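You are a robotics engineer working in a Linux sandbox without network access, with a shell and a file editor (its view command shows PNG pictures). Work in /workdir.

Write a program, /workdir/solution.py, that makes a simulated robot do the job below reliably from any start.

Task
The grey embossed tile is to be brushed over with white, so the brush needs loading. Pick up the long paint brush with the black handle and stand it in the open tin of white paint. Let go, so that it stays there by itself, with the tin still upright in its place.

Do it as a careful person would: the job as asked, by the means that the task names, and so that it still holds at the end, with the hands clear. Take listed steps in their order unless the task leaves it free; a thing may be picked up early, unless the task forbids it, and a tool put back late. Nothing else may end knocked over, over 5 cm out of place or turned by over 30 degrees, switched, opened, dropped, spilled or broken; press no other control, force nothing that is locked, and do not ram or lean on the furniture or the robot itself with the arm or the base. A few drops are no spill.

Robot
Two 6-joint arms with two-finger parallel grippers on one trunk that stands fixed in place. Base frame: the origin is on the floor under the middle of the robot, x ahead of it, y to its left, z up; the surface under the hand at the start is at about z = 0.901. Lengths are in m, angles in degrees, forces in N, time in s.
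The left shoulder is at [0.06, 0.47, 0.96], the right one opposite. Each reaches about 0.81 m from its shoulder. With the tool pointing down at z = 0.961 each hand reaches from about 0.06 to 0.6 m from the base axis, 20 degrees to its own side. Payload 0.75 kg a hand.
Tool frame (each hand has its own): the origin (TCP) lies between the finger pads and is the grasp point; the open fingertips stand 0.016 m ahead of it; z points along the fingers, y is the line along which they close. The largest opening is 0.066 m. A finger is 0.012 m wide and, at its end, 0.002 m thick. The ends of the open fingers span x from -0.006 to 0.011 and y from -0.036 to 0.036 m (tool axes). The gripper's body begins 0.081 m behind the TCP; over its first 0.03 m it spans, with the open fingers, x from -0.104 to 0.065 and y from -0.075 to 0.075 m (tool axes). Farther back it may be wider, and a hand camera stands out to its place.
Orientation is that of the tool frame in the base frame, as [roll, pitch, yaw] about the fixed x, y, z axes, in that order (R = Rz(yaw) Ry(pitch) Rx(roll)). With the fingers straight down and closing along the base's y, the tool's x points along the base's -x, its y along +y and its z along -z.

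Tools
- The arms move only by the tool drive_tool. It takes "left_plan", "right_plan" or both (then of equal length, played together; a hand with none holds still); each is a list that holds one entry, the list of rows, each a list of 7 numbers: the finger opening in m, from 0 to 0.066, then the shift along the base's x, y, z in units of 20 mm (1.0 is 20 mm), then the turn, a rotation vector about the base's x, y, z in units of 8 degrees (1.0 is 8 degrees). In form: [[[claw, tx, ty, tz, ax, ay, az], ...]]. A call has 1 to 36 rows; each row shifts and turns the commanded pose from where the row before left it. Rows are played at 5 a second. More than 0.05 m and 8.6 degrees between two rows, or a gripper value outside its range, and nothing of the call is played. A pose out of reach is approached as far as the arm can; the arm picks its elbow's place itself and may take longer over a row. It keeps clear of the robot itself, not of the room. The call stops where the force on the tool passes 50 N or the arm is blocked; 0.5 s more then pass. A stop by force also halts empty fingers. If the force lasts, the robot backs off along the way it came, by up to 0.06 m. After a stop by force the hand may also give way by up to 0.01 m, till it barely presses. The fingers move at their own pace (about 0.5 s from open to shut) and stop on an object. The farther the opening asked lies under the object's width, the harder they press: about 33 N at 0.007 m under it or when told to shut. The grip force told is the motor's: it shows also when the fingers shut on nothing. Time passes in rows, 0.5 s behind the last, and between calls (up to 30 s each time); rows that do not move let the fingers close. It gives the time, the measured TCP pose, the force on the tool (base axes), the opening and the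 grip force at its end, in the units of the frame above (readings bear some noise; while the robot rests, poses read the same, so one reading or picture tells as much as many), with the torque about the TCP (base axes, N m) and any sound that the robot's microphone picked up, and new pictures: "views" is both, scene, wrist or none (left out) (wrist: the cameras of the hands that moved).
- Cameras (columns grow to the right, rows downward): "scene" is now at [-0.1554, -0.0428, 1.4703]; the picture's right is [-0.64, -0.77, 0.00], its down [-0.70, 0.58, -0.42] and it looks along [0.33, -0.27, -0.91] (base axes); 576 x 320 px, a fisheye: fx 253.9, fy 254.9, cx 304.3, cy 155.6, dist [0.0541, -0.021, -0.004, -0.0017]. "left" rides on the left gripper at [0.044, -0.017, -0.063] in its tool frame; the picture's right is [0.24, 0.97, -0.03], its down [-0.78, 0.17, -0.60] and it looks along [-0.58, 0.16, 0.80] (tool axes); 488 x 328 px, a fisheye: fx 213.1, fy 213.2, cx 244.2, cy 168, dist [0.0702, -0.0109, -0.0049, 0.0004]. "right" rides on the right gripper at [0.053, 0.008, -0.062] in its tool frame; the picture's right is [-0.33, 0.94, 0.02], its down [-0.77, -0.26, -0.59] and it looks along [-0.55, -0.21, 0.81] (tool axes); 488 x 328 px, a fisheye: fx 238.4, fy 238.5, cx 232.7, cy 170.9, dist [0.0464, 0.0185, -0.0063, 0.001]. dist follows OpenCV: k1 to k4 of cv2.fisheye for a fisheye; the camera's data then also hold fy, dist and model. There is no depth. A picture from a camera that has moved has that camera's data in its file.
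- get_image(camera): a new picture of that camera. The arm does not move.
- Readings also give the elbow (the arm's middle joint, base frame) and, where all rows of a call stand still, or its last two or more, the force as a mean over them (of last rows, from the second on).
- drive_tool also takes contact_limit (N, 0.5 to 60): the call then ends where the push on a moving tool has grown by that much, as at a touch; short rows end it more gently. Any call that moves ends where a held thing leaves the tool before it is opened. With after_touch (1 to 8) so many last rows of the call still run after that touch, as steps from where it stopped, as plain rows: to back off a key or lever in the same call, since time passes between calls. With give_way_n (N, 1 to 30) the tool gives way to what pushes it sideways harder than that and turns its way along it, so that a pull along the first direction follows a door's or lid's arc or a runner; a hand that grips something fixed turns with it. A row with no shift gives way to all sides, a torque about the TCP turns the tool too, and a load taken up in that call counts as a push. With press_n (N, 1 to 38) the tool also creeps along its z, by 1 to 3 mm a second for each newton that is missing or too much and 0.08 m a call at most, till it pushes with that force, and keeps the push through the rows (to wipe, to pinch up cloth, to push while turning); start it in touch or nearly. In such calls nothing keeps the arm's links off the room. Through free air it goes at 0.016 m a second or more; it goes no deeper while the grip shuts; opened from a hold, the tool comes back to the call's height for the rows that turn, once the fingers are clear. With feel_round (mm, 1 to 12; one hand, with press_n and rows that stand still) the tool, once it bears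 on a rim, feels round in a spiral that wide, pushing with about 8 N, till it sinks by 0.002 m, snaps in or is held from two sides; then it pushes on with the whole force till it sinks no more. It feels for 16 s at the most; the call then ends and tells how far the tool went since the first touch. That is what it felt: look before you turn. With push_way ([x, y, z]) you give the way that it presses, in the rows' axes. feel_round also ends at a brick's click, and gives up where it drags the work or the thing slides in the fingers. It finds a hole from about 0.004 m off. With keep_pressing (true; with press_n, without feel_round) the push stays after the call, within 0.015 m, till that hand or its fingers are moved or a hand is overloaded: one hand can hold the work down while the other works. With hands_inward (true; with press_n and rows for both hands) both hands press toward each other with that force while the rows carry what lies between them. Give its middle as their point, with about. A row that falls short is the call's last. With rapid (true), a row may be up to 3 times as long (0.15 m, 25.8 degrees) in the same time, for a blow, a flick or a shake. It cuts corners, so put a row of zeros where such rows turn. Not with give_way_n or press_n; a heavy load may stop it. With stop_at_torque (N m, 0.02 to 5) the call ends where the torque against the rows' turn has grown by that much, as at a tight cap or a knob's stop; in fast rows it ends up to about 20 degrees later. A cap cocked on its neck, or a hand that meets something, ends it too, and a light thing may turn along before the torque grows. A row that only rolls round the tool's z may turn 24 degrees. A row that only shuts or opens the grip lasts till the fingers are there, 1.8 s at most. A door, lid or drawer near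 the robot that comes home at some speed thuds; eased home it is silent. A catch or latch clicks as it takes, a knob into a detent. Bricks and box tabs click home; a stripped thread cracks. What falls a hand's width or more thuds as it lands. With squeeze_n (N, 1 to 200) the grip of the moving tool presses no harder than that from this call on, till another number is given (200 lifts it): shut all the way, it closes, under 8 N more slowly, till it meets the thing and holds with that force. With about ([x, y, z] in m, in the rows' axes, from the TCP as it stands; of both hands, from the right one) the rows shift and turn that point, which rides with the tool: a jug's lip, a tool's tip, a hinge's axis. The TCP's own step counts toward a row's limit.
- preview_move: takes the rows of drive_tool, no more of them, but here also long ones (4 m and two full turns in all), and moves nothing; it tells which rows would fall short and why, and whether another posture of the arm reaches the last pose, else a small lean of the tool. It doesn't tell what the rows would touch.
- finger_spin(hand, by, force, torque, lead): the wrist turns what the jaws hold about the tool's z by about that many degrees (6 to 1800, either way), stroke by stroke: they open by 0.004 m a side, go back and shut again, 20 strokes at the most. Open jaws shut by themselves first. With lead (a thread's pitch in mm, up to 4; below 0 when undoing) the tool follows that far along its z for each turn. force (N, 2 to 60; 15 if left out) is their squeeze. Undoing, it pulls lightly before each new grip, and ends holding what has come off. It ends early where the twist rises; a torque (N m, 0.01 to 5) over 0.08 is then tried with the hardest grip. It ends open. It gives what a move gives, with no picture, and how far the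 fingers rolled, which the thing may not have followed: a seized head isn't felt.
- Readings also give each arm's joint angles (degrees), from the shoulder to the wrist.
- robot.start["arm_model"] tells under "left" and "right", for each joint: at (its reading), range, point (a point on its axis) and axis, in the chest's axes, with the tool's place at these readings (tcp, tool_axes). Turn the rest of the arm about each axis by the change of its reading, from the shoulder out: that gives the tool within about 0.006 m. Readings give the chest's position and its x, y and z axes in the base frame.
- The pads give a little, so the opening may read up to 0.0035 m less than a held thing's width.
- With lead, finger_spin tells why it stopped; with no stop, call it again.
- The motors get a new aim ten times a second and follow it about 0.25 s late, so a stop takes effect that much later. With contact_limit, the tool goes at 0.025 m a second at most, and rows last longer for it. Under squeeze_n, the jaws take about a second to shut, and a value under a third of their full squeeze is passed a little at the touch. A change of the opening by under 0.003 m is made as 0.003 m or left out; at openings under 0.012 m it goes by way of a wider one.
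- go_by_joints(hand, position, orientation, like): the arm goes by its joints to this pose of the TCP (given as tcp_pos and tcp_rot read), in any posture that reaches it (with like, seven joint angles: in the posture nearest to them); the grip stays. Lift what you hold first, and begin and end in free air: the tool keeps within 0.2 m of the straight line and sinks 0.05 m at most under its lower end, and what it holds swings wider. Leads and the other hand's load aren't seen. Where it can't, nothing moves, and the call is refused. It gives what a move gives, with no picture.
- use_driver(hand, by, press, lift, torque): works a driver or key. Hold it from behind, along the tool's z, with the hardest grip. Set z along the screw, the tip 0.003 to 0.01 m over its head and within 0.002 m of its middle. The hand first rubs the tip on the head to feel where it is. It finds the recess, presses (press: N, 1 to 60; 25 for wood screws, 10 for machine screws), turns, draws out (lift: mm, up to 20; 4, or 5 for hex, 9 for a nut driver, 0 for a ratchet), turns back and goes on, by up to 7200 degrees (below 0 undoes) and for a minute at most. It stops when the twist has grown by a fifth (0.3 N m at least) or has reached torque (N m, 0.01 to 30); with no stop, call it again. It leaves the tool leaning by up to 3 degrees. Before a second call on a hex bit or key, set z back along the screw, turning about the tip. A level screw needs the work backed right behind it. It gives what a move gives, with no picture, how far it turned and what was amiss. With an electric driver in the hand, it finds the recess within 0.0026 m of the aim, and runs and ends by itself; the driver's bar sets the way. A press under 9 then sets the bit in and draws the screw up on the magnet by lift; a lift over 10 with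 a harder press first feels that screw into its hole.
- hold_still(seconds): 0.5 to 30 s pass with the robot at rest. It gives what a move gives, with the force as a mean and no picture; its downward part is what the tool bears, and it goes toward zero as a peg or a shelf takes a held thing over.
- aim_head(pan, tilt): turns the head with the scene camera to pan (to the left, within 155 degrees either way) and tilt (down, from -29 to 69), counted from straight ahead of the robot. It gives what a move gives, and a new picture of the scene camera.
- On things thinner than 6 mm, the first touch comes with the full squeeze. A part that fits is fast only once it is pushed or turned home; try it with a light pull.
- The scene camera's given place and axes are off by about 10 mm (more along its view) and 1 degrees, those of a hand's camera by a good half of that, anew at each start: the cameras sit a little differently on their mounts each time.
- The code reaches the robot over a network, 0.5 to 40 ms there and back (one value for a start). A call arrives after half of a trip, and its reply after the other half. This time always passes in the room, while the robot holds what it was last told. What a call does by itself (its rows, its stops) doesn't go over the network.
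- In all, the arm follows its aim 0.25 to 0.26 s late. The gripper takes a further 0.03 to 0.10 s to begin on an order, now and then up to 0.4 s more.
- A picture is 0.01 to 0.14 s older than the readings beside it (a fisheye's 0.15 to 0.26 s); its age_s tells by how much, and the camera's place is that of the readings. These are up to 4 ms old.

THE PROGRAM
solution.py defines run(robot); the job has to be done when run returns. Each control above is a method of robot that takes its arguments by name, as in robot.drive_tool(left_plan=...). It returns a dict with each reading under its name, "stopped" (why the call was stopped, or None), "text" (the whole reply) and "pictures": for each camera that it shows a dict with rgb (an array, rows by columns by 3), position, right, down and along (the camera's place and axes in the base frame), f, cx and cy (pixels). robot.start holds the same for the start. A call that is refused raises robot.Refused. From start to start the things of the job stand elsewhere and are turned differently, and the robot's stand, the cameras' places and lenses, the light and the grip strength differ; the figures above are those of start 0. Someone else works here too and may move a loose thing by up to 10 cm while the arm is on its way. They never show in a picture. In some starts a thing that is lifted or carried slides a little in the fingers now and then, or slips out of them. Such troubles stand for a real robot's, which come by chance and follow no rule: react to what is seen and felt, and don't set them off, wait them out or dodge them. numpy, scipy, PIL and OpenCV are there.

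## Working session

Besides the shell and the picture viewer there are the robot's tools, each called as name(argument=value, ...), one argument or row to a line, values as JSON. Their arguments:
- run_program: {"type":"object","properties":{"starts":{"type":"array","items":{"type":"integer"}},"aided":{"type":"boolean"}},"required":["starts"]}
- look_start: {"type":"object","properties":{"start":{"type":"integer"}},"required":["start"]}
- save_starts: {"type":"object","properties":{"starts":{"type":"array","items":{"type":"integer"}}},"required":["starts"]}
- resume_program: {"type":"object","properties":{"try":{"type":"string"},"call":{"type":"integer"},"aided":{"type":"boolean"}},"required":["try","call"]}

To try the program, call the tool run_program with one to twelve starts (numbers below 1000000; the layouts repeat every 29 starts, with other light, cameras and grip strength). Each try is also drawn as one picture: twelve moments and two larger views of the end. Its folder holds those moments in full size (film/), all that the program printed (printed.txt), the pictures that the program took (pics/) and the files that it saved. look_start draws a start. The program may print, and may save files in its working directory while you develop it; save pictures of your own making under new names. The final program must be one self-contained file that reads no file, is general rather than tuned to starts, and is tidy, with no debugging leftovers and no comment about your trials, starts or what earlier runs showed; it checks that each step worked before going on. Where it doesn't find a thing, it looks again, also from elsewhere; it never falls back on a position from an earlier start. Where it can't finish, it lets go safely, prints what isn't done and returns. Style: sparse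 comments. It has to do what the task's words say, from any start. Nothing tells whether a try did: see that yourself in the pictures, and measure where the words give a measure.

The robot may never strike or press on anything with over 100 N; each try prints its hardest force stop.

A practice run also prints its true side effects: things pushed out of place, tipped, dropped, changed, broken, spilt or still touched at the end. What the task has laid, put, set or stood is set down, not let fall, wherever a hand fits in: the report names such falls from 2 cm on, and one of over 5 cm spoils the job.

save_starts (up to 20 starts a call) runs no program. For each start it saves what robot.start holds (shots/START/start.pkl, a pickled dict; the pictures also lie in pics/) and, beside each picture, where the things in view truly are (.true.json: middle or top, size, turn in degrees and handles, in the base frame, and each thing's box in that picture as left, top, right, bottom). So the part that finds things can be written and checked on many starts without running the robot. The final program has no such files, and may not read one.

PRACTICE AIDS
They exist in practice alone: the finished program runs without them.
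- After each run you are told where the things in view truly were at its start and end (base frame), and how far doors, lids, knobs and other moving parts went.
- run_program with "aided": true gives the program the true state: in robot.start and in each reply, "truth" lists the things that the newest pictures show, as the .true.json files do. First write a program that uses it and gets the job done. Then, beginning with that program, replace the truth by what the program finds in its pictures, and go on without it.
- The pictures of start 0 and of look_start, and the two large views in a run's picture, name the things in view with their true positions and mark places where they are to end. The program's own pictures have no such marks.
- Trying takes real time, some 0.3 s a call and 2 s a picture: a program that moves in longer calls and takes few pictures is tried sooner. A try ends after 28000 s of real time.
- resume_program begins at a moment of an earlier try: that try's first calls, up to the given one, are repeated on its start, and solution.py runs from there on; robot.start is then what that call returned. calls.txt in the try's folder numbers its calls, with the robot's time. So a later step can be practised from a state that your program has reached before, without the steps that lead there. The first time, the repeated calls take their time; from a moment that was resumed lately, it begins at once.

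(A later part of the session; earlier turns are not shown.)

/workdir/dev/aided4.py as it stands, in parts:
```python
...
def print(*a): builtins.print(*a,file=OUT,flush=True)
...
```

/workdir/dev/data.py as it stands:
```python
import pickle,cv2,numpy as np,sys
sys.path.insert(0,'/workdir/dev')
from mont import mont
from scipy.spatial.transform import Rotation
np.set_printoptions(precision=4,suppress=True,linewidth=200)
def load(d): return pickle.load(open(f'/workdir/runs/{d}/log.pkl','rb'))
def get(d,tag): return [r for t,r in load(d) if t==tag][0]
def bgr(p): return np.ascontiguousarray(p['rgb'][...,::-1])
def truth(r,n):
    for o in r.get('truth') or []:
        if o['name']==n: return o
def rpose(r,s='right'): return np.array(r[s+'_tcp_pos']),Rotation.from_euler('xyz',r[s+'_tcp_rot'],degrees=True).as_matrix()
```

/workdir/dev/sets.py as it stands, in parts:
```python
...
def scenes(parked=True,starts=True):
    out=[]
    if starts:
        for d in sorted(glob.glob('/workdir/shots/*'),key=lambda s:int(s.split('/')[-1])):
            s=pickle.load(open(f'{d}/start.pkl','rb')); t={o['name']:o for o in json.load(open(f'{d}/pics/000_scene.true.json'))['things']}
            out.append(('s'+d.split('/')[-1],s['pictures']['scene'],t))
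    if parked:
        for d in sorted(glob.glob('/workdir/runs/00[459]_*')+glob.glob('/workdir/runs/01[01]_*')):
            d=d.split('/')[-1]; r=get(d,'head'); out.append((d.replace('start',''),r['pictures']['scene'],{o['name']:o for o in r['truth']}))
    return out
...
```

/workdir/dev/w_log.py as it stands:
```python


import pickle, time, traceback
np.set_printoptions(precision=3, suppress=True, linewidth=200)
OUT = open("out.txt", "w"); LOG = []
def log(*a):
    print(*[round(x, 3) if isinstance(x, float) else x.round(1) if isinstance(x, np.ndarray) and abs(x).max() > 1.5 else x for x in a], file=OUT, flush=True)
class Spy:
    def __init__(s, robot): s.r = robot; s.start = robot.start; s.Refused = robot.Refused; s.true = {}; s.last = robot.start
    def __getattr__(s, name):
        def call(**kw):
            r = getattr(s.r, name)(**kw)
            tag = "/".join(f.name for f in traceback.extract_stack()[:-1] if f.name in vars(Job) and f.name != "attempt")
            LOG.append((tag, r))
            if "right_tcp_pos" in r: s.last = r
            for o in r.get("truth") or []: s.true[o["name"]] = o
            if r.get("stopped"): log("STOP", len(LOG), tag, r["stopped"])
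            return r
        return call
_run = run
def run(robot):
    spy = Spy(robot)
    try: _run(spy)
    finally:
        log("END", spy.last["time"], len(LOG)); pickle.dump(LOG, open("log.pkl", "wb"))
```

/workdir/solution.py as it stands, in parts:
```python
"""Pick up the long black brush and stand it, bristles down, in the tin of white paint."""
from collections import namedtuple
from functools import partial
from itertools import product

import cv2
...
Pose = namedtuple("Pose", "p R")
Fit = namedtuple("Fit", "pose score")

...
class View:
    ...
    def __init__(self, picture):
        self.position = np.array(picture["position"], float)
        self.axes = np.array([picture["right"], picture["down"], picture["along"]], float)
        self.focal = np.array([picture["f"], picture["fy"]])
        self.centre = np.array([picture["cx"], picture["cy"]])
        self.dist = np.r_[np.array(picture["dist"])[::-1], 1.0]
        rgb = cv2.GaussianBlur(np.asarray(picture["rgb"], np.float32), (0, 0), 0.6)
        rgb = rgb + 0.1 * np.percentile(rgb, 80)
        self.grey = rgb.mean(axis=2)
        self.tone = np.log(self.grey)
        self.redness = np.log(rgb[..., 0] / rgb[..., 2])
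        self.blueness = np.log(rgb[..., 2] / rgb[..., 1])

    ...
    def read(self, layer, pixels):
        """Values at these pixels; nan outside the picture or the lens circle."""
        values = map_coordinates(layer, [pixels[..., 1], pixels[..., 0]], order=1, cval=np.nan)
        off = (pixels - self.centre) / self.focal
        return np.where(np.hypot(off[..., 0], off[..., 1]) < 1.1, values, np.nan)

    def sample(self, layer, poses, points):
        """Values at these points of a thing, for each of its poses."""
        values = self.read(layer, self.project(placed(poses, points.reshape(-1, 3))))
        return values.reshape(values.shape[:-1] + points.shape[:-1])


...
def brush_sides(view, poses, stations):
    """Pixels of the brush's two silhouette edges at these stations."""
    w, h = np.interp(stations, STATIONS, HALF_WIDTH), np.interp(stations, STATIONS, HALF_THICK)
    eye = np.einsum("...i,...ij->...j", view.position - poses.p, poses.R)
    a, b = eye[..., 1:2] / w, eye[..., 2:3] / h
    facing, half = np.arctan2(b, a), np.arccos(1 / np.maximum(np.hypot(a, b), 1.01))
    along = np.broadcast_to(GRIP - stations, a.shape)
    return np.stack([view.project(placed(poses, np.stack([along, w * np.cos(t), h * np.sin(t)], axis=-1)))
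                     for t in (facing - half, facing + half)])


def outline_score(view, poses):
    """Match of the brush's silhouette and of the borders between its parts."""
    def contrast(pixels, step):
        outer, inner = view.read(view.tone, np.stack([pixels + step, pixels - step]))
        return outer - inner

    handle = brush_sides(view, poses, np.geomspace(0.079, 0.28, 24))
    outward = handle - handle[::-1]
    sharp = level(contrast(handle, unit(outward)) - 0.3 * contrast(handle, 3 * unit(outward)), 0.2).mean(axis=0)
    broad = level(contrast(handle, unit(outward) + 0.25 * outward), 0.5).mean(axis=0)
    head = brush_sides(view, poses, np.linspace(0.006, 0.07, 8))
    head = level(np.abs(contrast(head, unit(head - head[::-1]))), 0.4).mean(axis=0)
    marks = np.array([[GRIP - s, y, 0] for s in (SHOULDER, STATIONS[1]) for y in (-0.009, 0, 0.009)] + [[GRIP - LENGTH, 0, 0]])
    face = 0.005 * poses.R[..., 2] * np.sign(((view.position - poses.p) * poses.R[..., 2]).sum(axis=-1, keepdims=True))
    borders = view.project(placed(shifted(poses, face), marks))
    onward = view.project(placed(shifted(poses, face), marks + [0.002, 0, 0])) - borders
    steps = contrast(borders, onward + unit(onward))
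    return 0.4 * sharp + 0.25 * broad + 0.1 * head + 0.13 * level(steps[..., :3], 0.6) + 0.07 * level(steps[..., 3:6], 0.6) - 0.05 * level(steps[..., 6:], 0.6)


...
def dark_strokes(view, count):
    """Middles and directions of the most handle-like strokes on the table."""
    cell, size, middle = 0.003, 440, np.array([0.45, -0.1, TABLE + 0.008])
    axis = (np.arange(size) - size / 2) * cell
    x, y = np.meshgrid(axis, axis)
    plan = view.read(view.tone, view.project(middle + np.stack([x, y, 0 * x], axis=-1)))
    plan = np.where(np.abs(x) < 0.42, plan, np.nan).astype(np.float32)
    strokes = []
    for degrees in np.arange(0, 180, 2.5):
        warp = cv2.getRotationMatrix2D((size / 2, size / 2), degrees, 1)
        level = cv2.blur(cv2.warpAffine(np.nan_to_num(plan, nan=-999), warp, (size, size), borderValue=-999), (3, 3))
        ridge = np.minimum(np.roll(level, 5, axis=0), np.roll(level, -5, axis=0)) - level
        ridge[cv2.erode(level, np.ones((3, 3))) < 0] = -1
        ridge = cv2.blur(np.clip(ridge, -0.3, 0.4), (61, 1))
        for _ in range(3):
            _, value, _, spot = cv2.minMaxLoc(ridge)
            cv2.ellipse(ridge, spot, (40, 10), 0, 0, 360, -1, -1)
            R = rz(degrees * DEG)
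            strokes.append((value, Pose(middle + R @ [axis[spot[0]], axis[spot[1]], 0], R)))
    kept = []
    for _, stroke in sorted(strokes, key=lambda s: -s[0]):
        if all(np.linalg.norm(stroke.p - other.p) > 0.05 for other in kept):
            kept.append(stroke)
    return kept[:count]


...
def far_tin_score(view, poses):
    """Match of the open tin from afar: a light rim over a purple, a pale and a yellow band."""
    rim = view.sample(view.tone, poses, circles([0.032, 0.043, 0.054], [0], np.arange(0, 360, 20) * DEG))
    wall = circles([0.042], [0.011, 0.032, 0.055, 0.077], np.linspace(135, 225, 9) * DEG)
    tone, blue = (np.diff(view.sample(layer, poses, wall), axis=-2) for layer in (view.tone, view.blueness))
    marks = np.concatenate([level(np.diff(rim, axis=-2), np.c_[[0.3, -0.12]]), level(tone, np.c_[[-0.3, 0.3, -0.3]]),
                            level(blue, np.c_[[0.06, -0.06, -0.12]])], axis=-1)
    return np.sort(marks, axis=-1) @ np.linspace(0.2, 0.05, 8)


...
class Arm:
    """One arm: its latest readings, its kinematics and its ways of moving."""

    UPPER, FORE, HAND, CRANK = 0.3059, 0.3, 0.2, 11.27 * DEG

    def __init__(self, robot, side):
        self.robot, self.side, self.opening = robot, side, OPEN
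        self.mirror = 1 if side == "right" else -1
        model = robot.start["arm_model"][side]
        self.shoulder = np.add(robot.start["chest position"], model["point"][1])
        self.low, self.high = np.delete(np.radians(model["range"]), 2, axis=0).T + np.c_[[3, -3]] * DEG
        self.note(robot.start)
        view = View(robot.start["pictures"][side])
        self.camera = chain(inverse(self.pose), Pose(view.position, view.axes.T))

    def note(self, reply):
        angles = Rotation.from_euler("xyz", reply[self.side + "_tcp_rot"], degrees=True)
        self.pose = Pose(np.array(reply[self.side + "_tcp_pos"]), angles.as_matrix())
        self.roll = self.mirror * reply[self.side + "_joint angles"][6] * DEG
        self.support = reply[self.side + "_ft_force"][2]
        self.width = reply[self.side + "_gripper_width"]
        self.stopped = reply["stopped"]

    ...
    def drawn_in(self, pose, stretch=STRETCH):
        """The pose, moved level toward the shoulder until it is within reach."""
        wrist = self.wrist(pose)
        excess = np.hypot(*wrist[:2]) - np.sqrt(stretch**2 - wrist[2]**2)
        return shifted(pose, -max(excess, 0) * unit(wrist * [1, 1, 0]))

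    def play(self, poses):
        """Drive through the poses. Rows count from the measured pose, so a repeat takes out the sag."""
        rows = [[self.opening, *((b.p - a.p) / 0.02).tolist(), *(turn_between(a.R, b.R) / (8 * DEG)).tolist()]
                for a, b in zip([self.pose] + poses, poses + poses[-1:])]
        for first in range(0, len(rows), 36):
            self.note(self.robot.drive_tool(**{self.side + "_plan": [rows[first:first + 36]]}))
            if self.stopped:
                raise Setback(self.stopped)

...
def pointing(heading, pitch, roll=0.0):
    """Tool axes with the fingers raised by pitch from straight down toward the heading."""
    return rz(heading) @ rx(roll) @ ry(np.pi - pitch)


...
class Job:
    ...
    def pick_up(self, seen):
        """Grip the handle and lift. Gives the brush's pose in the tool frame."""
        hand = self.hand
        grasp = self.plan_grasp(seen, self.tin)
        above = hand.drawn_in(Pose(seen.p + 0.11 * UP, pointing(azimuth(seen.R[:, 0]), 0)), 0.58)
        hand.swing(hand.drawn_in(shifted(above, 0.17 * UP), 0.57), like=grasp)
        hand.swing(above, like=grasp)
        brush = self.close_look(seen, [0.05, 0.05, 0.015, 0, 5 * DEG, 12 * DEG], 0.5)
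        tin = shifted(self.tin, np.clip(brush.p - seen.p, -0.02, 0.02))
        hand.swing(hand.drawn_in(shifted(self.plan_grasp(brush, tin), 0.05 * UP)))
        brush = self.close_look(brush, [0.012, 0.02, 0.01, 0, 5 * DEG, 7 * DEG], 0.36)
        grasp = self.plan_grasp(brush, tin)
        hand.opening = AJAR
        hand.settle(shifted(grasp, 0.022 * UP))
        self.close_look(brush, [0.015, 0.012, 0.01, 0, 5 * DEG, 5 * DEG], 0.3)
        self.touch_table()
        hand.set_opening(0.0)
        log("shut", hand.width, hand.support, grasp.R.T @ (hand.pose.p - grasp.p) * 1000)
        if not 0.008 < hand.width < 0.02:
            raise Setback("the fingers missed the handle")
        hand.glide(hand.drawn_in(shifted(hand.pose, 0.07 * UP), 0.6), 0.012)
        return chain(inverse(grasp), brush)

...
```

```bash
cd /workdir && cat > dev/final.py <<'E'
"""Pick up the long black brush and stand it, bristles down, in the tin of white paint.

The right hand does the work. Its fingers hide the bristles from its own camera, so the
head camera and the left hand's camera guide the brush into the tin from two sides.
"""
from collections import namedtuple
from functools import partial
from itertools import product

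import cv2
import numpy as np
from scipy.ndimage import map_coordinates
from scipy.spatial.transform import Rotation

DEG = np.pi / 180
UP = np.array([0.0, 0.0, 1.0])
TABLE = 0.901  # nominal; the grip goes by touch and the dip by heights seen against the tin

# Brush: half width and half thickness at stations counted from the bristle tip.
# Its frame lies at station GRIP, with x toward the bristles and y along their width.
BRISTLES, NECK, GRIP, LENGTH = 0.0375, 0.0755, 0.16, 0.289
STATIONS = np.array([0.0, BRISTLES, NECK, 0.085, 0.1, 0.115, 0.13, 0.155, 0.19, 0.24, LENGTH])
HALF_WIDTH = np.array([19.5, 17.0, 15.8, 13.8, 10.3, 8.3, 7.6, 6.9, 6.1, 5.0, 3.6]) / 1000
HALF_THICK = np.array([3.0, 5.0, 7.4, 7.4, 7.4, 7.4, 7.3, 6.9, 6.1, 5.0, 3.6]) / 1000

# Tin: its frame lies in the middle of its mouth, z up.
TIN_RADIUS, TIN_HEIGHT, MOUTH_RADIUS = 0.0435, 0.094, 0.0395
FULL_DEPTH = 0.087
LEANS = (26, 24, 28, 22, 30, 20, 32, 18, 34, 36)

OPEN, AJAR, PAD_GIVE = 0.066, 0.046, 0.0007
FINGERTIP = np.array([0.0, 0.0, 0.016])
HAND_HULL = np.array(
    [(x, side * y, z) for y, z in ((0.026, 0.016), (0.042, -0.016), (0.058, -0.048))
     for x in (-0.01, 0.01) for side in (-1, 1)]
    + list(product(np.linspace(-0.104, 0.065, 5), np.linspace(-0.075, 0.075, 5), (-0.081, -0.111))))

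# Grasps as (shift toward the bristles, pitch, roll, yaw), best first. The pitch of a dipping grasp
# lets a level hand hold the brush at its lean; a fetching grasp only moves it to a better place.
DIPPING_GRASPS = sorted(
    product((0, -0.012, 0.012), (25, 20), (0, 7, -7, 14, -14), (0, 8, -8)),
    key=lambda g: np.linalg.norm(np.subtract(g, (0, 25, 0, 0)) / (0.012, 5, 9, 5)))
FETCHING_GRASPS = sorted(
    product((0, 0.025, -0.025, 0.045, -0.05), (0, 12, -12, 25, -25), range(-32, 33, 4), (0, 8, -8)),
    key=lambda g: np.linalg.norm(np.divide(g, (0.03, 15, 5, 5))))

HEAD_AIMS = ((-10, 45), (-30, 55), (15, 55), (-10, 68))
ATTEMPTS = 14

Pose = namedtuple("Pose", "p R")
Fit = namedtuple("Fit", "pose score")


class Setback(Exception):
    """A step did not work, but may on another attempt."""


class NotFound(Exception):
    """A thing shows in none of the views."""


# Geometry

def unit(v):
    return v / (np.linalg.norm(v, axis=-1, keepdims=True) + 1e-12)


def azimuth(v):
    return np.arctan2(v[1], v[0])


def turn(vector):
    return Rotation.from_rotvec(vector).as_matrix()


def turn_between(start, end):
    return Rotation.from_matrix(end @ start.T).as_rotvec()


def rx(a):
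    return np.array([[1, 0, 0], [0, np.cos(a), -np.sin(a)], [0, np.sin(a), np.cos(a)]])


def ry(a):
    return np.array([[np.cos(a), 0, np.sin(a)], [0, 1, 0], [-np.sin(a), 0, np.cos(a)]])


def rz(a):
    return np.array([[np.cos(a), -np.sin(a), 0], [np.sin(a), np.cos(a), 0], [0, 0, 1]])


def pointing(heading, pitch, roll=0.0):
    """Tool axes with the fingers raised by pitch from straight down toward the heading."""
    return rz(heading) @ rx(roll) @ ry(np.pi - pitch)


def camera_up(heading, pitch):
    return pointing(heading, pitch) @ rz(np.pi)


def chain(a, b):
    return Pose(a.p + a.R @ b.p, a.R @ b.R)


def inverse(a):
    return Pose(-a.R.T @ a.p, a.R.T)


def shifted(a, by):
    return Pose(a.p + by, a.R)


def varied(pose, x):
    """The pose, shifted by x[..., :3] and turned by x[..., 3:] degrees in its own axes."""
    return Pose(pose.p + x[..., :3] @ pose.R.T, pose.R @ turn(x[..., 3:] * DEG))


def placed(poses, points):
    return poses.p[..., None, :] + points @ np.swapaxes(poses.R, -1, -2)


def circles(radii, depths, degrees):
    radii, depths, angles = np.broadcast_arrays(np.c_[radii], np.c_[depths], degrees * DEG)
    return np.stack([radii * np.cos(angles), radii * np.sin(angles), -depths], axis=-1)


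def tip_of(brush):
    return brush.p + GRIP * brush.R[:, 0]


# Seeing

class View:
    """One fisheye picture; a correction moves its camera."""

    def __init__(self, picture, correction=None):
        axes = np.array([picture["right"], picture["down"], picture["along"]], float)
        self.camera = Pose(np.array(picture["position"], float), axes.T)
        if correction:
            self.camera = chain(correction, self.camera)
        self.focal = np.array([picture["f"], picture["fy"]])
        self.centre = np.array([picture["cx"], picture["cy"]])
        self.dist = np.r_[np.array(picture["dist"])[::-1], 1.0]
        rgb = cv2.GaussianBlur(np.asarray(picture["rgb"], np.float32), (0, 0), 0.6)
        rgb += 0.1 * np.percentile(rgb, 80) + 0.1
        self.tone = np.log(rgb.mean(axis=2))
        self.redness = np.log(rgb[..., 0] / rgb[..., 2])
        self.blueness = np.log(rgb[..., 2] / rgb[..., 1])

    def project(self, points):
        c = (points - self.camera.p) @ self.camera.R
        r = np.hypot(c[..., 0], c[..., 1]) + 1e-9
        angle = np.minimum(np.arctan2(r, c[..., 2]), 1.3)
        scale = angle * np.polyval(self.dist, angle**2) / r
        return c[..., :2] * scale[..., None] * self.focal + self.centre

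    def read(self, layer, pixels):
        """Values at these pixels; nan outside the picture or the lens circle."""
        values = map_coordinates(layer, [pixels[..., 1], pixels[..., 0]], order=1, cval=np.nan)
        off = (pixels - self.centre) / self.focal
        return np.where(np.hypot(off[..., 0], off[..., 1]) < 1.1, values, np.nan)

    def sample(self, layer, poses, points):
        """Values at these points of a thing, for each of its poses."""
        values = self.read(layer, self.project(placed(poses, points.reshape(-1, 3))))
        return values.reshape(values.shape[:-1] + points.shape[:-1])

    def change_from(self, earlier):
        change = np.stack([self.tone - earlier.tone, 2 * (self.redness - earlier.redness)])
        return np.hypot(*(change - np.median(change, axis=(1, 2), keepdims=True)))


def evidence(contrasts, full):
    """Mean of the contrasts that are in view, each softly limited to 1 at about the full one."""
    count = np.maximum(np.isfinite(contrasts).sum(axis=-1), 0.4 * contrasts.shape[-1])
    return np.nansum(np.tanh(1.3 * contrasts / full), axis=-1) / count


def best(fits):
    return max(fits, key=lambda fit: fit.score)


def search(score, guess, spread, samples=4000, rounds=24, seed=0):
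    """Evolve the best scoring pose within the spread of the guess."""
    rng = np.random.default_rng(seed)
    x = rng.uniform(-1, 1, (samples, 6))
    values = np.concatenate([score(varied(guess, part * spread)) for part in np.array_split(x, samples // 250)])
    for size in np.geomspace(0.3, 0.02, rounds):
        kept = np.argsort(-values)[:40]
        parents, a, b = x[rng.choice(kept, (3, 300))]
        jitter = rng.normal(0, size, (300, 6)) * rng.uniform(0, 1, (300, 1))**2
        new = np.clip(parents + (a - b) * rng.uniform(0, 1, (300, 1)) + jitter, -1, 1)
        x, values = np.r_[x[kept], new], np.r_[values[kept], score(varied(guess, new * spread))]
    return Fit(varied(guess, x[np.argmax(values)] * spread), float(values.max()))


def brush_sides(view, poses, stations):
    """Pixels of the brush's two silhouette edges at these stations."""
    w, h = np.interp(stations, STATIONS, HALF_WIDTH), np.interp(stations, STATIONS, HALF_THICK)
    eye = np.einsum("...i,...ij->...j", view.camera.p - poses.p, poses.R)
    a, b = eye[..., 1:2] / w, eye[..., 2:3] / h
    facing, half = np.arctan2(b, a), np.arccos(1 / np.maximum(np.hypot(a, b), 1.01))
    along = np.broadcast_to(GRIP - stations, a.shape)
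    return np.stack([view.project(placed(poses, np.stack([along, w * np.cos(t), h * np.sin(t)], axis=-1)))
                     for t in (facing - half, facing + half)])


def outline_score(view, poses):
    """Match of the brush's silhouette and of the borders between its parts."""
    def contrast(pixels, step):
        outer, inner = view.read(view.tone, np.stack([pixels + step, pixels - step]))
        return outer - inner

    handle = brush_sides(view, poses, np.geomspace(0.079, 0.28, 24))
    across = handle - handle[::-1]
    outward = unit(across)
    # Taking off the wider step leaves true edges and cancels soft shadows.
    sharp = evidence(contrast(handle, outward) - 0.3 * contrast(handle, 3 * outward), 0.2)
    broad = evidence(contrast(handle, outward + 0.25 * across), 0.5)
    head = brush_sides(view, poses, np.linspace(0.006, 0.07, 8))
    head = evidence(np.abs(contrast(head, unit(head - head[::-1]))), 0.4)

    normal = poses.R[..., 2]
    face = shifted(poses, 0.005 * normal * np.sign(((view.camera.p - poses.p) * normal).sum(axis=-1, keepdims=True)))
    marks = np.array([[GRIP - s, y, 0] for s, y in [*product((NECK, BRISTLES), (-0.009, 0, 0.009)), (LENGTH, 0)]])
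    borders = view.project(placed(face, marks))
    onward = view.project(placed(face, marks + [0.002, 0, 0])) - borders
    neck, bristles, end = (evidence(c, 0.6) for c in np.split(contrast(borders, onward + unit(onward)), [3, 6], -1))
    return (0.4 * sharp + 0.25 * broad + 0.1 * head).mean(axis=0) + 0.13 * neck + 0.07 * bristles - 0.05 * end


def lying_score(view, poses):
    """Match of the brush from afar: a dark handle with the same ground on both sides, and a bright ferrule."""
    def at(layer, stations, y):
        return view.sample(layer, poses, np.stack(np.broadcast_arrays(GRIP - np.array(stations), y, 0.002), axis=-1))

    stations = np.geomspace(0.082, 0.28, 20)
    w = np.interp(stations, STATIONS, HALF_WIDTH)
    beside = np.outer([-1, 1], w + 0.014)
    handle = np.array([0.4, 0.4, 0.2]) @ np.sort(at(view.tone, stations, np.outer([-0.6, 0, 0.6], w)), axis=-2)
    dark = evidence(at(view.tone, stations, beside).min(axis=-2) - handle, 0.6)
    ferrule = at(view.tone, [0.061, 0.065, 0.07], np.c_[[-0.008, 0, 0.008]]).mean(axis=-1)
    step = evidence(ferrule - at(view.tone, 0.082, [-0.008, 0, 0.008]), 1.2)
    ground = at(view.tone, [0.055, 0.065, 0.075], np.c_[[-0.027, 0.027]]).max(axis=-2)
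    gleam = evidence(ferrule.mean(axis=-1, keepdims=True) - ground, 0.33)
    uneven = evidence(np.array([1, -1]) @ at(view.redness, stations, beside), 0.16)
    return 0.55 * dark + 0.25 * step + 0.2 * gleam - 0.25 * uneven**2


def dark_strokes(view, count):
    """Middles and directions of the most handle-like strokes on the table."""
    size, middle = 440, np.array([0.45, -0.1, TABLE + 0.008])
    axis = (np.arange(size) - size / 2) * 0.003
    x, y = np.meshgrid(axis, axis)
    plan = view.read(view.tone, view.project(middle + np.stack([x, y, 0 * x], axis=-1)))
    plan = np.where((np.abs(x) < 0.42) & np.isfinite(plan), plan, -999).astype(np.float32)
    strokes = []
    for degrees in np.arange(0, 180, 2.5):
        warp = cv2.getRotationMatrix2D((size / 2, size / 2), degrees, 1)
        tone = cv2.blur(cv2.warpAffine(plan, warp, (size, size), borderValue=-999), (3, 3))
        dark = np.minimum(np.roll(tone, 5, axis=0), np.roll(tone, -5, axis=0)) - tone
        dark[cv2.erode(tone, np.ones((3, 3))) < 0] = -1
        dark = cv2.blur(np.clip(dark, -0.3, 0.5), (61, 1))
        R = rz(degrees * DEG)
        for _ in range(3):
            _, value, _, spot = cv2.minMaxLoc(dark)
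            cv2.ellipse(dark, spot, (40, 10), 0, 0, 360, -1, -1)
            strokes.append(Fit(Pose(middle + R @ [axis[spot[0]], axis[spot[1]], 0], R), value))
    kept = []
    for stroke, _ in sorted(strokes, key=lambda fit: -fit.score):
        if all(np.linalg.norm(stroke.p - other.p) > 0.05 for other in kept):
            kept.append(stroke)
    return kept[:count]


def spot_brush(view):
    guesses = [chain(stroke, Pose(0.025 * way[:, 0], way))
               for stroke in dark_strokes(view, 8) for way in (rz(0), rz(np.pi))]
    return best(search(partial(lying_score, view), guess, [0.06, 0.008, 0, 0, 0, 5], 1000, 8) for guess in guesses)


def far_tin_score(view, poses):
    """Match of the open tin from afar: a light rim over a purple, a pale and a yellow band."""
    rim = np.diff(view.sample(view.tone, poses, circles([0.032, 0.043, 0.054], [0], np.arange(0, 360, 20))), axis=-2)
    wall = circles([0.042], [0.011, 0.032, 0.055, 0.077], np.linspace(135, 225, 9))
    tone, blue = (np.diff(view.sample(layer, poses, wall), axis=-2) for layer in (view.tone, view.blueness))
    marks = np.concatenate([evidence(rim, np.c_[[0.3, -0.12]]), evidence(tone, np.c_[[-0.3, 0.3, -0.3]]),
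                            evidence(blue, np.c_[[0.06, -0.06, -0.12]])], axis=-1)
    return np.sort(marks, axis=-1) @ np.linspace(0.2, 0.05, 8)


def near_tin_score(view, poses):
    """Match of the tin from near: a dark ring inside the light rim, a dark seam at the foot, and white paint."""
    def at(radii, depths, degrees):
        return np.moveaxis(view.sample(view.tone, poses, circles(radii, depths, facing + degrees)), -2, 0)

    facing = azimuth(view.camera.p - poses.p.reshape(-1, 3).mean(axis=0)) / DEG
    hollow, ring, rim = at(MOUTH_RADIUS + np.array([-0.005, 0, 0.004]), [0], np.arange(0, 360, 10))
    wall, seam, ground = at([TIN_RADIUS], TIN_HEIGHT + np.array([-0.01, -0.002, 0.006]), np.linspace(-60, 60, 12))
    lining, paint = at([0.04, 0.02], [0.012, 0.04], np.linspace(130, 230, 7))
    return (0.3 * evidence(np.minimum(hollow, rim) - ring, 0.06) + 0.35 * evidence(rim - ring, 0.12)
            + 0.25 * evidence(np.minimum(wall, ground) - seam, 0.06) + 0.1 * evidence(paint - lining, 0.3))


def spot_tin(view):
    x, y = np.meshgrid(np.arange(0.25, 0.9, 0.006), np.arange(-0.55, 0.55, 0.006))
    mouths = np.c_[x.ravel(), y.ravel(), np.full(x.size, TABLE + TIN_HEIGHT)]
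    score = partial(far_tin_score, view)
    likely = mouths[np.argsort(-score(Pose(mouths, np.eye(3))))[:5]]
    return best(search(score, Pose(mouth, np.eye(3)), [0.008, 0.008, 0, 0, 0, 0], 500, 3) for mouth in likely)


def standing_score(views, earlier, tin):
    """How clearly all views show a new rod that leans in the tin; paint changes the brush's colour."""
    heading, lean, aside, behind = np.array(
        list(product(range(0, 360, 2), range(20, 44), (-0.008, 0, 0.008), (0.022, 0.03)))).T
    R = Rotation.from_euler("ZY", np.c_[heading, 90 - lean], degrees=True).as_matrix()
    crossing = tin.p - behind[:, None] * unit(R[..., 0] * [1, 1, 0]) + aside[:, None] * R[..., 1]
    scores = []
    for view, before in zip(views, earlier):
        change = view.change_from(before)
        sides = brush_sides(view, Pose(crossing - 0.047 * R[..., 0], R), np.linspace(0.13, 0.28, 14))
        beside = view.read(change, sides + 3 * unit(sides - sides[::-1])).max(axis=0)
        scores.append(evidence(view.read(change, sides.mean(axis=0)) - beside, 0.15))
    return float(np.min(scores, axis=0).max())


# Moving

class Arm:
    """One arm: its latest readings, its kinematics and its ways of moving."""

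    UPPER, FORE, HAND, CRANK = 0.3059, 0.3, 0.2, 11.27 * DEG
    STRETCH = 0.59  # shoulder to wrist; a straighter arm moves badly

    def __init__(self, robot, side):
        self.robot, self.side, self.opening = robot, side, OPEN
        model = robot.start["arm_model"][side]
        self.shoulder = np.add(robot.start["chest position"], model["point"][1])
        self.low, self.high = (np.delete(model["range"], 2, axis=0) + [3, -3]).T * DEG
        self.note(robot.start)

    def note(self, reply):
        angles = Rotation.from_euler("xyz", reply[self.side + "_tcp_rot"], degrees=True)
        self.pose = Pose(np.array(reply[self.side + "_tcp_pos"]), angles.as_matrix())
        self.roll = reply[self.side + "_joint angles"][6] * (DEG if self.side == "right" else -DEG)
        self.support = reply[self.side + "_ft_force"][2]
        self.width = reply[self.side + "_gripper_width"]
        self.holding = self.opening == 0 and self.width > 0.005

    def picture(self):
        return self.robot.get_image(camera=self.side)["pictures"][self.side]

    def wrist(self, pose):
        return pose.p - self.HAND * pose.R[:, 2] - self.shoulder

    def pose_at(self, q):
        upper, fore = rz(q[0]) @ ry(q[1] + self.CRANK), rz(q[0]) @ ry(q[1] + q[2])
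        R = fore @ rz(q[3]) @ ry(q[4]) @ rz(q[5])
        return Pose(self.shoulder + (self.UPPER * upper + self.FORE * fore + self.HAND * R)[:, 2], R)

    def joints_for(self, pose):
        wrist = self.wrist(pose)
        bend = np.arccos(np.clip((wrist @ wrist - self.UPPER**2 - self.FORE**2) / (2 * self.UPPER * self.FORE), -1, 1))
        lean = np.arccos(unit(wrist)[2]) - np.arctan2(self.FORE * np.sin(bend), self.UPPER + self.FORE * np.cos(bend))
        W = (rz(azimuth(wrist)) @ ry(lean + bend)).T @ pose.R
        return np.array([azimuth(wrist), lean - self.CRANK, bend + self.CRANK,
                         azimuth(W[:, 2]), np.arccos(np.clip(W[2, 2], -1, 1)), np.arctan2(W[2, 1], -W[2, 0])])

    def reaches(self, pose, stretch=STRETCH):
        if np.linalg.norm(self.wrist(pose)) > stretch:
            return False
        q = self.joints_for(pose)
        return bool(np.all((self.low < q) & (q < self.high)))

    def drawn_in(self, pose, stretch=STRETCH):
        """The pose, moved level toward the shoulder until it is within reach."""
        wrist = self.wrist(pose)
        excess = np.hypot(*wrist[:2]) - np.sqrt(max(stretch**2 - wrist[2]**2, 0.01))
        return shifted(pose, -max(excess, 0) * unit(wrist * [1, 1, 0]))

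    def play(self, poses):
        """Drive through the poses. Rows count from the measured pose, so a repeat takes out the sag."""
        rows = [[self.opening, *((b.p - a.p) / 0.02).tolist(), *(turn_between(a.R, b.R) / (8 * DEG)).tolist()]
                for a, b in zip([self.pose] + poses, poses + poses[-1:])]
        for first in range(0, len(rows), 36):
            reply = self.robot.drive_tool(**{self.side + "_plan": [rows[first:first + 36]]})
            self.note(reply)
            if reply["stopped"]:
                raise Setback(reply["stopped"])

    def glide(self, goal, step=0.02):
        start, spin = self.pose, turn_between(self.pose.R, goal.R)
        count = int(max(np.linalg.norm(goal.p - start.p) / step, np.linalg.norm(spin) / (5 * DEG))) + 1
        shares = np.arange(1, count + 1) / count
        self.play([Pose(start.p + k * (goal.p - start.p), turn(k * spin) @ start.R) for k in shares])

    def settle(self, goal):
        for _ in range(4):
            self.glide(goal, 0.008)
            if np.linalg.norm(goal.p - self.pose.p) < 0.004 or self.support > 20:
                break

    def swing(self, goal, like=None):
        """Go by the joints. With like, the last joint ends on the same side of its stop as in that pose."""
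        start, end = self.joints_for(self.pose), self.joints_for(goal)
        start[5] = np.unwrap([self.roll, start[5]])[1]
        if like:
            end[5] = np.unwrap([self.joints_for(like)[5], end[5]])[1]
        path = [self.pose_at(q) for q in np.linspace(start, np.clip(end, self.low, self.high), 400)]
        rows = np.cumsum([max(np.linalg.norm(b.p - a.p) / 0.03, np.linalg.norm(turn_between(a.R, b.R)) / (6.8 * DEG))
                          for a, b in zip(path[:1] + path, path)])
        self.play([path[k] for k in np.flatnonzero(np.diff(rows // 1))] + path[-1:])

    def set_opening(self, opening):
        self.opening = opening
        self.play([self.pose] * 3)

    def touch_table(self):
        """Sink in small steps until the hand stalls under a load; joint friction gives one or the other."""
        stalls = 0
        for _ in range(30):
            height = self.pose.p[2]
            self.play([shifted(self.pose, -0.003 * UP)])
            stalls = stalls + 1 if height - self.pose.p[2] < 0.0006 else 0
            if self.support > (7 if stalls else 20) or stalls > 8:
                return
        raise Setback("the fingers found no table")

    def rise(self):
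        for height, stretch in ((0.08, 0.6), (0.17, 0.595), (0.29, 0.56)):
            if self.pose.p[2] < TABLE + height - 0.02:
                self.glide(self.drawn_in(Pose(np.r_[self.pose.p[:2], TABLE + height], self.pose.R), stretch))

    def park(self):
        self.opening = OPEN
        self.swing(Pose(self.shoulder + [0.22, 0, 0.26], pointing(0, 0)))


# The job

class Job:
    def __init__(self, robot):
        self.robot = robot
        self.hand, self.helper = Arm(robot, "right"), Arm(robot, "left")
        self.tin = None          # as the head camera places it
        self.aim = None          # the head's pan and tilt that show the tin
        self.correction = None   # makes the helper's camera agree about the tin
        self.earlier = None      # both views of the tin without the brush
        self.first_place = None  # where the brush lay at first: free table
        self.held = None         # the brush in the tool frame, while nothing else bears it
        self.offset = None       # from the hand's reading to where the cameras see it

    def head_view(self, aim):
        return View(self.robot.aim_head(pan=aim[0], tilt=aim[1])["pictures"]["scene"])

    def tin_views(self):
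        return self.head_view(self.aim), View(self.helper.picture(), self.correction)

    def helper_posts(self):
        """Poses from which the helper sees the tin between its fingers, across the head camera's line of sight."""
        lens = chain(inverse(self.helper.pose), View(self.helper.picture()).camera).p
        for heading, distance in product((-80, -68, -56, -44), (0.35, 0.33)):
            R = camera_up(heading * DEG, 82 * DEG)
            pose = Pose(self.tin.p + [-0.015, 0, 0.075] - R @ (lens + distance * unit(FINGERTIP - lens)), R)
            if self.helper.reaches(pose, 0.57):
                yield pose

    def find_tin(self):
        """Find the tin with the head camera and then with the helper's. Gives both views."""
        for self.aim in HEAD_AIMS:
            head = self.head_view(self.aim)
            tin, score = spot_tin(head)
            if score > 0.48:
                break
        else:
            raise NotFound("the open tin of white paint is not to be seen")
        posted = self.tin is not None and np.linalg.norm(tin.p - self.tin.p) < 0.02
        self.tin = tin
        side = self.side_view() if posted else None
        if side is None:
            for post in self.helper_posts():
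                self.helper.swing(post)
                side = self.side_view()
                if side:
                    break
            else:
                raise NotFound("the tin is not to be seen from near")
        return head, side

    def side_view(self):
        picture = self.helper.picture()
        fit = search(partial(near_tin_score, View(picture)), self.tin, [0.09, 0.08, 0.04, 0, 0, 0], 20000)
        if fit.score < 0.22:
            return None
        self.correction = chain(self.tin, inverse(fit.pose))
        return View(picture, self.correction)

    def table_views(self):
        yield self.earlier[0]
        for aim in HEAD_AIMS[::-1]:
            yield self.head_view(aim)
        for heading in (65 * DEG, 25 * DEG):
            self.hand.swing(Pose(self.hand.shoulder + rz(heading) @ [0.3, 0, 0.3], pointing(heading, 5 * DEG)))
            yield View(self.hand.picture())

    def find_brush(self):
        for view in self.table_views():
            brush, score = spot_brush(view)
            if score > 0.62:
                self.first_place = self.first_place or brush
                return brush
        raise NotFound("the brush is to be seen neither in the tin nor on the table")

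    def look_closer(self, guess, spread):
        fit = search(partial(outline_score, View(self.hand.picture())), guess, spread)
        if fit.score < 0.33:
            raise Setback("the brush is no longer where it was seen")
        return Pose(fit.pose.p, rz(azimuth(fit.pose.R[:, 0])))

    def free_grasp(self, brush, tin, options, stretch):
        """The first of the grasps that is in reach and clear of the tin."""
        for along, pitch, roll, yaw in options:
            grasp = chain(brush, Pose(np.array([along, 0, 0.008]), pointing(yaw * DEG, pitch * DEG, roll * DEG)))
            x, y, z = (placed(grasp, HAND_HULL) - tin.p).T
            if np.maximum(np.hypot(x, y) - TIN_RADIUS, z).min() > 0.015 and self.hand.reaches(grasp, stretch):
                return grasp
        return None

    def plan_grasp(self, brush, tin):
        """A grasp, and whether it serves for dipping."""
        dipping = self.free_grasp(brush, tin, DIPPING_GRASPS, 0.58)
        grasp = dipping or self.free_grasp(brush, tin, FETCHING_GRASPS, 0.588)
        if grasp is None:
            raise Setback("the hand cannot get at the brush")
        return grasp, dipping is not None

    def gripped_at(self):
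        """How far from station GRIP toward the bristles the fingers are, told by the handle's taper."""
        return GRIP - np.interp((self.hand.width + PAD_GIVE) / 2, HALF_WIDTH[::-1], STATIONS[::-1])

    def grip(self):
        hand = self.hand
        hand.touch_table()
        # The lower finger of a rolled hand rises as it closes, so follow the table down.
        if abs(hand.pose.R[2, 1]) > 0.18:
            for opening in (0.037, 0.028, 0.02):
                hand.set_opening(opening)
                if hand.support < 11:
                    hand.touch_table()
        hand.set_opening(0.0)
        if not hand.holding:
            raise Setback("the fingers missed the handle")

    def pick_up(self, seen):
        """Grip the handle and lift it. Tells whether the grasp serves for dipping."""
        hand = self.hand
        grasp, _ = self.plan_grasp(seen, self.tin)
        for height in (0.29, 0.13):
            hand.swing(hand.drawn_in(chain(seen, Pose(height * UP, pointing(0, 0))), 0.575), like=grasp)
        brush = self.look_closer(seen, [0.05, 0.05, 0.015, 0, 5, 12])
        tin = shifted(self.tin, np.clip(brush.p - seen.p, -0.02, 0.02))
        grasp, _ = self.plan_grasp(brush, tin)
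        hand.opening = AJAR
        hand.swing(hand.drawn_in(shifted(grasp, 0.05 * UP)))
        brush = self.look_closer(brush, [0.012, 0.02, 0.01, 0, 5, 7])
        grasp, for_dipping = self.plan_grasp(brush, tin)
        hand.settle(shifted(grasp, 0.022 * UP))
        self.look_closer(brush, [0.015, 0.012, 0.01, 0, 5, 5])
        self.grip()

        if for_dipping and abs(self.gripped_at()) > 0.024:
            brush = shifted(brush, -self.gripped_at() * brush.R[:, 0])
            hand.set_opening(AJAR)
            hand.settle(shifted(hand.pose, 0.025 * UP))
            grasp, for_dipping = self.plan_grasp(brush, tin)
            hand.settle(shifted(grasp, 0.022 * UP))
            self.grip()

        self.held = inverse(Pose(np.array([self.gripped_at(), 0, 0.008]), brush.R.T @ grasp.R))
        hand.rise()
        self.check_grip()
        return for_dipping

    def check_grip(self):
        if not self.hand.holding:
            raise Setback("the brush slipped out of the fingers")

    def lay_down(self):
        """Lay the brush at or near its first place, so that a dipping grasp is easy."""
        hand = self.hand
        inward = unit((hand.shoulder - self.first_place.p) * [1, 1, 0])
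        for shift, flip in product((0, 0.03, 0.06, 0.09), (0, np.pi)):
            place = Pose(self.first_place.p + shift * inward, self.first_place.R @ rz(flip))
            if self.free_grasp(place, self.tin, DIPPING_GRASPS[:1], 0.565):
                break
        pose = chain(place, Pose(np.array([self.gripped_at(), 0, 0]), pointing(0, np.clip(self.slant(), -0.45, 0.45))))
        hand.rise()
        hand.swing(hand.drawn_in(shifted(pose, 0.29 * UP), 0.56), like=pose)
        hand.swing(hand.drawn_in(shifted(pose, 0.14 * UP), 0.58))
        hand.settle(hand.drawn_in(shifted(pose, 0.05 * UP), 0.58))
        hand.touch_table()

    def slant(self):
        """The angle by which the held brush's bristles lead the fingers."""
        return np.arctan2(self.held.R[2, 0], -self.held.R[0, 0])

    def bearing(self):
        """The hand's heading at the tin: with the wrist bent, and out of the head camera's line of sight."""
        return max(azimuth(self.tin.p - self.hand.shoulder) + 20 * DEG, azimuth(self.tin.p) + 57 * DEG)

    def watch(self, views):
        """Measure the held brush against the tin. Gives how far its tip is from where it was expected."""
        def score(poses):
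            return sum(outline_score(view, poses) for view in views)

        self.check_grip()
        hand = self.hand.pose
        expected = chain(shifted(hand, self.offset), self.held)
        spreads = [[0.015, 0.015, 0.015, 0, 8, 5]] + 2 * [[0.055, 0.055, 0.055, 0, 32, 12]]
        brush = best(search(score, expected, spread, 6000, seed=k) for k, spread in enumerate(spreads)).pose
        if score(brush) < 0.85 or min(outline_score(view, brush) for view in views) < 0.25:
            raise Setback("the held brush is not clearly seen")
        fingers = brush.p + brush.R @ [self.gripped_at(), 0, 0.008]
        self.offset = fingers - hand.p
        self.held = chain(inverse(Pose(fingers, hand.R)), brush)
        return np.linalg.norm(tip_of(brush) - tip_of(expected))

    def dip_pose(self, depth):
        """The tool pose that puts the bristle tip this far below the rim, on its slanting way to the bottom."""
        tip = self.tin.p + rz(self.bearing()) @ [0.3 * max(depth, 0) - 0.006, 0, -depth]
        for lean in LEANS:
            R = camera_up(self.bearing(), (90 + lean) * DEG - self.slant())
            seen = Pose(tip - R @ tip_of(self.held), R)
            pose = shifted(seen, -self.offset)
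            if placed(seen, HAND_HULL)[:, 2].min() > self.tin.p[2] - TIN_HEIGHT + 0.02 and self.hand.reaches(pose):
                return pose
        raise Setback("the tin cannot be reached with the brush held like this")

    def line_up(self):
        """Carry the brush to the tin and bring its tip over the mouth, until two looks agree."""
        hand = self.hand
        R = camera_up(self.bearing(), 91 * DEG)
        for short in (0.13, 0.05):
            tip = self.tin.p + rz(self.bearing()) @ [-short, 0, 0.07]
            hand.swing(hand.drawn_in(Pose(tip - R @ tip_of(self.held), R), 0.575))
        self.offset = np.zeros(3)
        self.watch(self.find_tin())
        for _ in range(4):
            hand.settle(self.dip_pose(-0.028))
            if self.watch(self.tin_views()) < 0.01:
                return
        raise Setback("the brush does not stay lined up with the tin")

    def dip(self):
        hand = self.hand
        entry, halfway, bottom = (self.dip_pose(depth) for depth in (0.012, 0.05, FULL_DEPTH))
        for pose in (entry, halfway):
            hand.settle(pose)
            self.check_grip()
            if np.linalg.norm(pose.p - hand.pose.p) > 0.015:
                raise Setback("the brush does not go into the tin")
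        self.held = None
        hand.settle(bottom)

    def let_go(self):
        """Leave the brush in the tin or on the table, and take the hand out of the way."""
        hand = self.hand
        if self.held and hand.holding:
            self.lay_down()
        self.held = None
        if hand.pose.R[2, 0] > 0.6:
            # At the tin the handle leans toward the hand, so back off before rising.
            hand.set_opening(0.025)
            hand.set_opening(OPEN)
            for back, up in ((0.08, 0.035), (0.09, 0.09)):
                away = rz(azimuth(hand.pose.R[:, 2])) @ [-back, 0, up]
                hand.glide(hand.drawn_in(shifted(hand.pose, away)), 0.01)
        elif hand.opening < AJAR:
            hand.set_opening(AJAR)
        hand.rise()
        hand.park()

    def is_done(self):
        if self.earlier is None:
            return False
        views = self.tin_views()
        upright = search(partial(far_tin_score, views[0]), self.tin, [0.03, 0.03, 0, 0, 0, 0], 1000, 4)
        return upright.score > 0.4 and standing_score(views, self.earlier, upright.pose) > 0.33

    def attempt(self):
        self.earlier = self.find_tin()
        if self.pick_up(self.find_brush()):
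            self.line_up()
            self.dip()

    def work(self):
        """Gives None once the job is seen to be done, else what stood in the way."""
        trouble = "the brush did not stay in the tin"
        for remaining in range(ATTEMPTS, -1, -1):
            try:
                if self.tin is None:
                    self.helper.park()
                self.let_go()
                if self.is_done():
                    return None
                if remaining:
                    self.attempt()
            except (Setback, self.robot.Refused) as setback:
                trouble = str(setback)
                print(f"Setback: {trouble}.")
            except NotFound as missing:
                return str(missing)
        return trouble


def run(robot):
    job = Job(robot)
    trouble = job.work()
    try:
        job.let_go()
        job.helper.park()
    except (Setback, robot.Refused) as setback:
        print(f"The hands could not be drawn back: {setback}.")
    if trouble:
        print(f"Not done: the brush has not been stood in the tin, because {trouble}.")
    else:
        print("The brush stands in the tin of white paint.")
E
cat > dev/w_hooks.py <<'E'
def hook(owner, name, after):
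    f = getattr(owner, name) if owner else globals()[name]
    def g(*a, **k):
        try: r = f(*a, **k)
        except Exception as e:
            if name == "attempt" or name == "let_go": log("SETBACK", len(LOG), name, e)
            raise
        after(r, *a); return r
    setattr(owner, name, g) if owner else globals().__setitem__(name, g)
mm = lambda v: (np.array(v) * 1000).round().astype(int)
LAST = {}
hook(None, "search", lambda r, *a: LAST.update(fit=r))
hook(None, "spot_brush", lambda r, *a: log("spot", mm(r.pose.p)[:2], round(azimuth(r.pose.R[:, 0]) / DEG), round(r.score, 2)))
hook(None, "spot_tin", lambda r, *a: log("tin", round(r.score, 2)))
hook(None, "standing_score", lambda r, *a: log("stand", round(r, 2), "upright", round(LAST["fit"].score, 2)))
hook(Job, "side_view", lambda r, *a: log("side", round(LAST["fit"].score, 2)))
hook(Job, "look_closer", lambda r, s, g, _: log("look", mm(g.R.T @ (r.p - g.p)), round(LAST["fit"].score, 2)))
def _g(r, s, b, t):
    e = Rotation.from_matrix(b.R.T @ r[0].R).as_euler("ZXY", degrees=True)
    d = (int(mm((r[0].p - b.p) @ b.R[:, 0])), round((-e[2]) % 360 - 180), round(e[1]), round(e[0]))
    if d != (0, 25, 0, 0): log("grasp", d, r[1])
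hook(Job, "plan_grasp", _g)
hook(Arm, "touch_table", lambda r, s: log("touch", round(float(s.pose.p[2]), 3), s.support))
hook(Job, "grip", lambda r, s: log("grip", mm(s.gripped_at())))
hook(Job, "lay_down", lambda r, s: log("laid"))
for n in ("attempt", "let_go"): hook(Job, n, lambda *a: 0)
def _true_tip(s):
    if not s.robot.true: return ""
    b, n = s.robot.true["long black brush"], s.robot.true["white paint tin"]
    y, l = b["yaw"] * DEG, (b["tilt"] - 90) * DEG
    d = np.array([np.cos(y) * np.sin(l), np.sin(y) * np.sin(l), -np.cos(l)])
    return f"true {mm(rz(-s.bearing()) @ (b['centre'] + 0.1445 * d - n['centre'] - 0.047 * UP))} {b['tilt'] - 90}"
def _w(r, s, views):
    b = chain(shifted(s.hand.pose, s.offset), s.held)
    log("watch", mm(r), "slant", round(s.slant() / DEG), "tip", mm(rz(-s.bearing()) @ (tip_of(b) - s.tin.p)), *[round(float(outline_score(v, b)), 2) for v in views], _true_tip(s))
hook(Job, "watch", _w)
hook(Job, "dip", lambda r, s: log("dip", mm(s.gripped_at()), s.hand.support, _true_tip(s)))
E
cat > dev/build.sh <<'E'
#!/bin/bash
cd /workdir; cat dev/final.py dev/w_log.py dev/w_hooks.py "$@" > solution.py; cd /tmp && python3 /workdir/solution.py && echo built
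E
cat > dev/show.py <<'E'
import sys,glob
for pre in sys.argv[1:]:
  for f in sorted(glob.glob(f'/workdir/runs/{pre}/out.txt')):
    print('==',f.split('/')[-2],'; '.join(' '.join(l.split())[:90].replace('[ ','[') for l in open(f) if not l.startswith('STOP')))
E
chmod +x dev/build.sh; dev/build.sh; awk 'length>120' dev/final.py; wc -l dev/final.py
cat > dev/t_scene.py <<'E'
import sys; sys.path.insert(0,'dev')
from sets import *
exec(open('dev/final.py').read()); best=lambda fits:sorted(fits,key=lambda f:-f.score); A=[]
for n,pic,T in scenes(parked=False)+[(d[5:],*[(r['pictures']['scene'],{o['name']:o for o in r['truth']}) for t,r in load(d[5:]) if 'scene' in (r.get('pictures') or {})][0]) for d in sorted(glob.glob('runs/00[459]*')+glob.glob('runs/010*'))]:
    b=T['long black brush']; F=spot_brush(View(pic))
    ok=[np.linalg.norm(f.pose.p+f.pose.R[:,0]*(GRIP-LENGTH/2)-b['centre'])<.045 and abs((azimuth(f.pose.R[:,0])/DEG-b['yaw']+180)%360-180)<8 for f in F]
    A.append((round(max([f.score for f,o in zip(F,ok) if o]+[0]),2),round(max(f.score for f,o in zip(F,ok) if not o),2),n))
print('lowest true',sorted(A)[:6]); print('highest false',sorted(A,key=lambda a:-a[1])[:6])
E
python3 dev/t_scene.py
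```

```text
built
728 dev/final.py
lowest true [(0.64, 0.43, 's19'), (0.67, 0.47, '005_start7'), (0.68, 0.47, '010_start48'), (0.68, 0.49, 's7'), (0.68, 0.51, '010_start37'), (0.71, 0.44, 's18')]
highest false [(0.89, 0.62, '010_start46'), (0.88, 0.61, '005_start17'), (0.87, 0.6, 's25'), (0.9, 0.58, 's22'), (0.88, 0.58, 's27'), (0.89, 0.58, '004_start5')]
```

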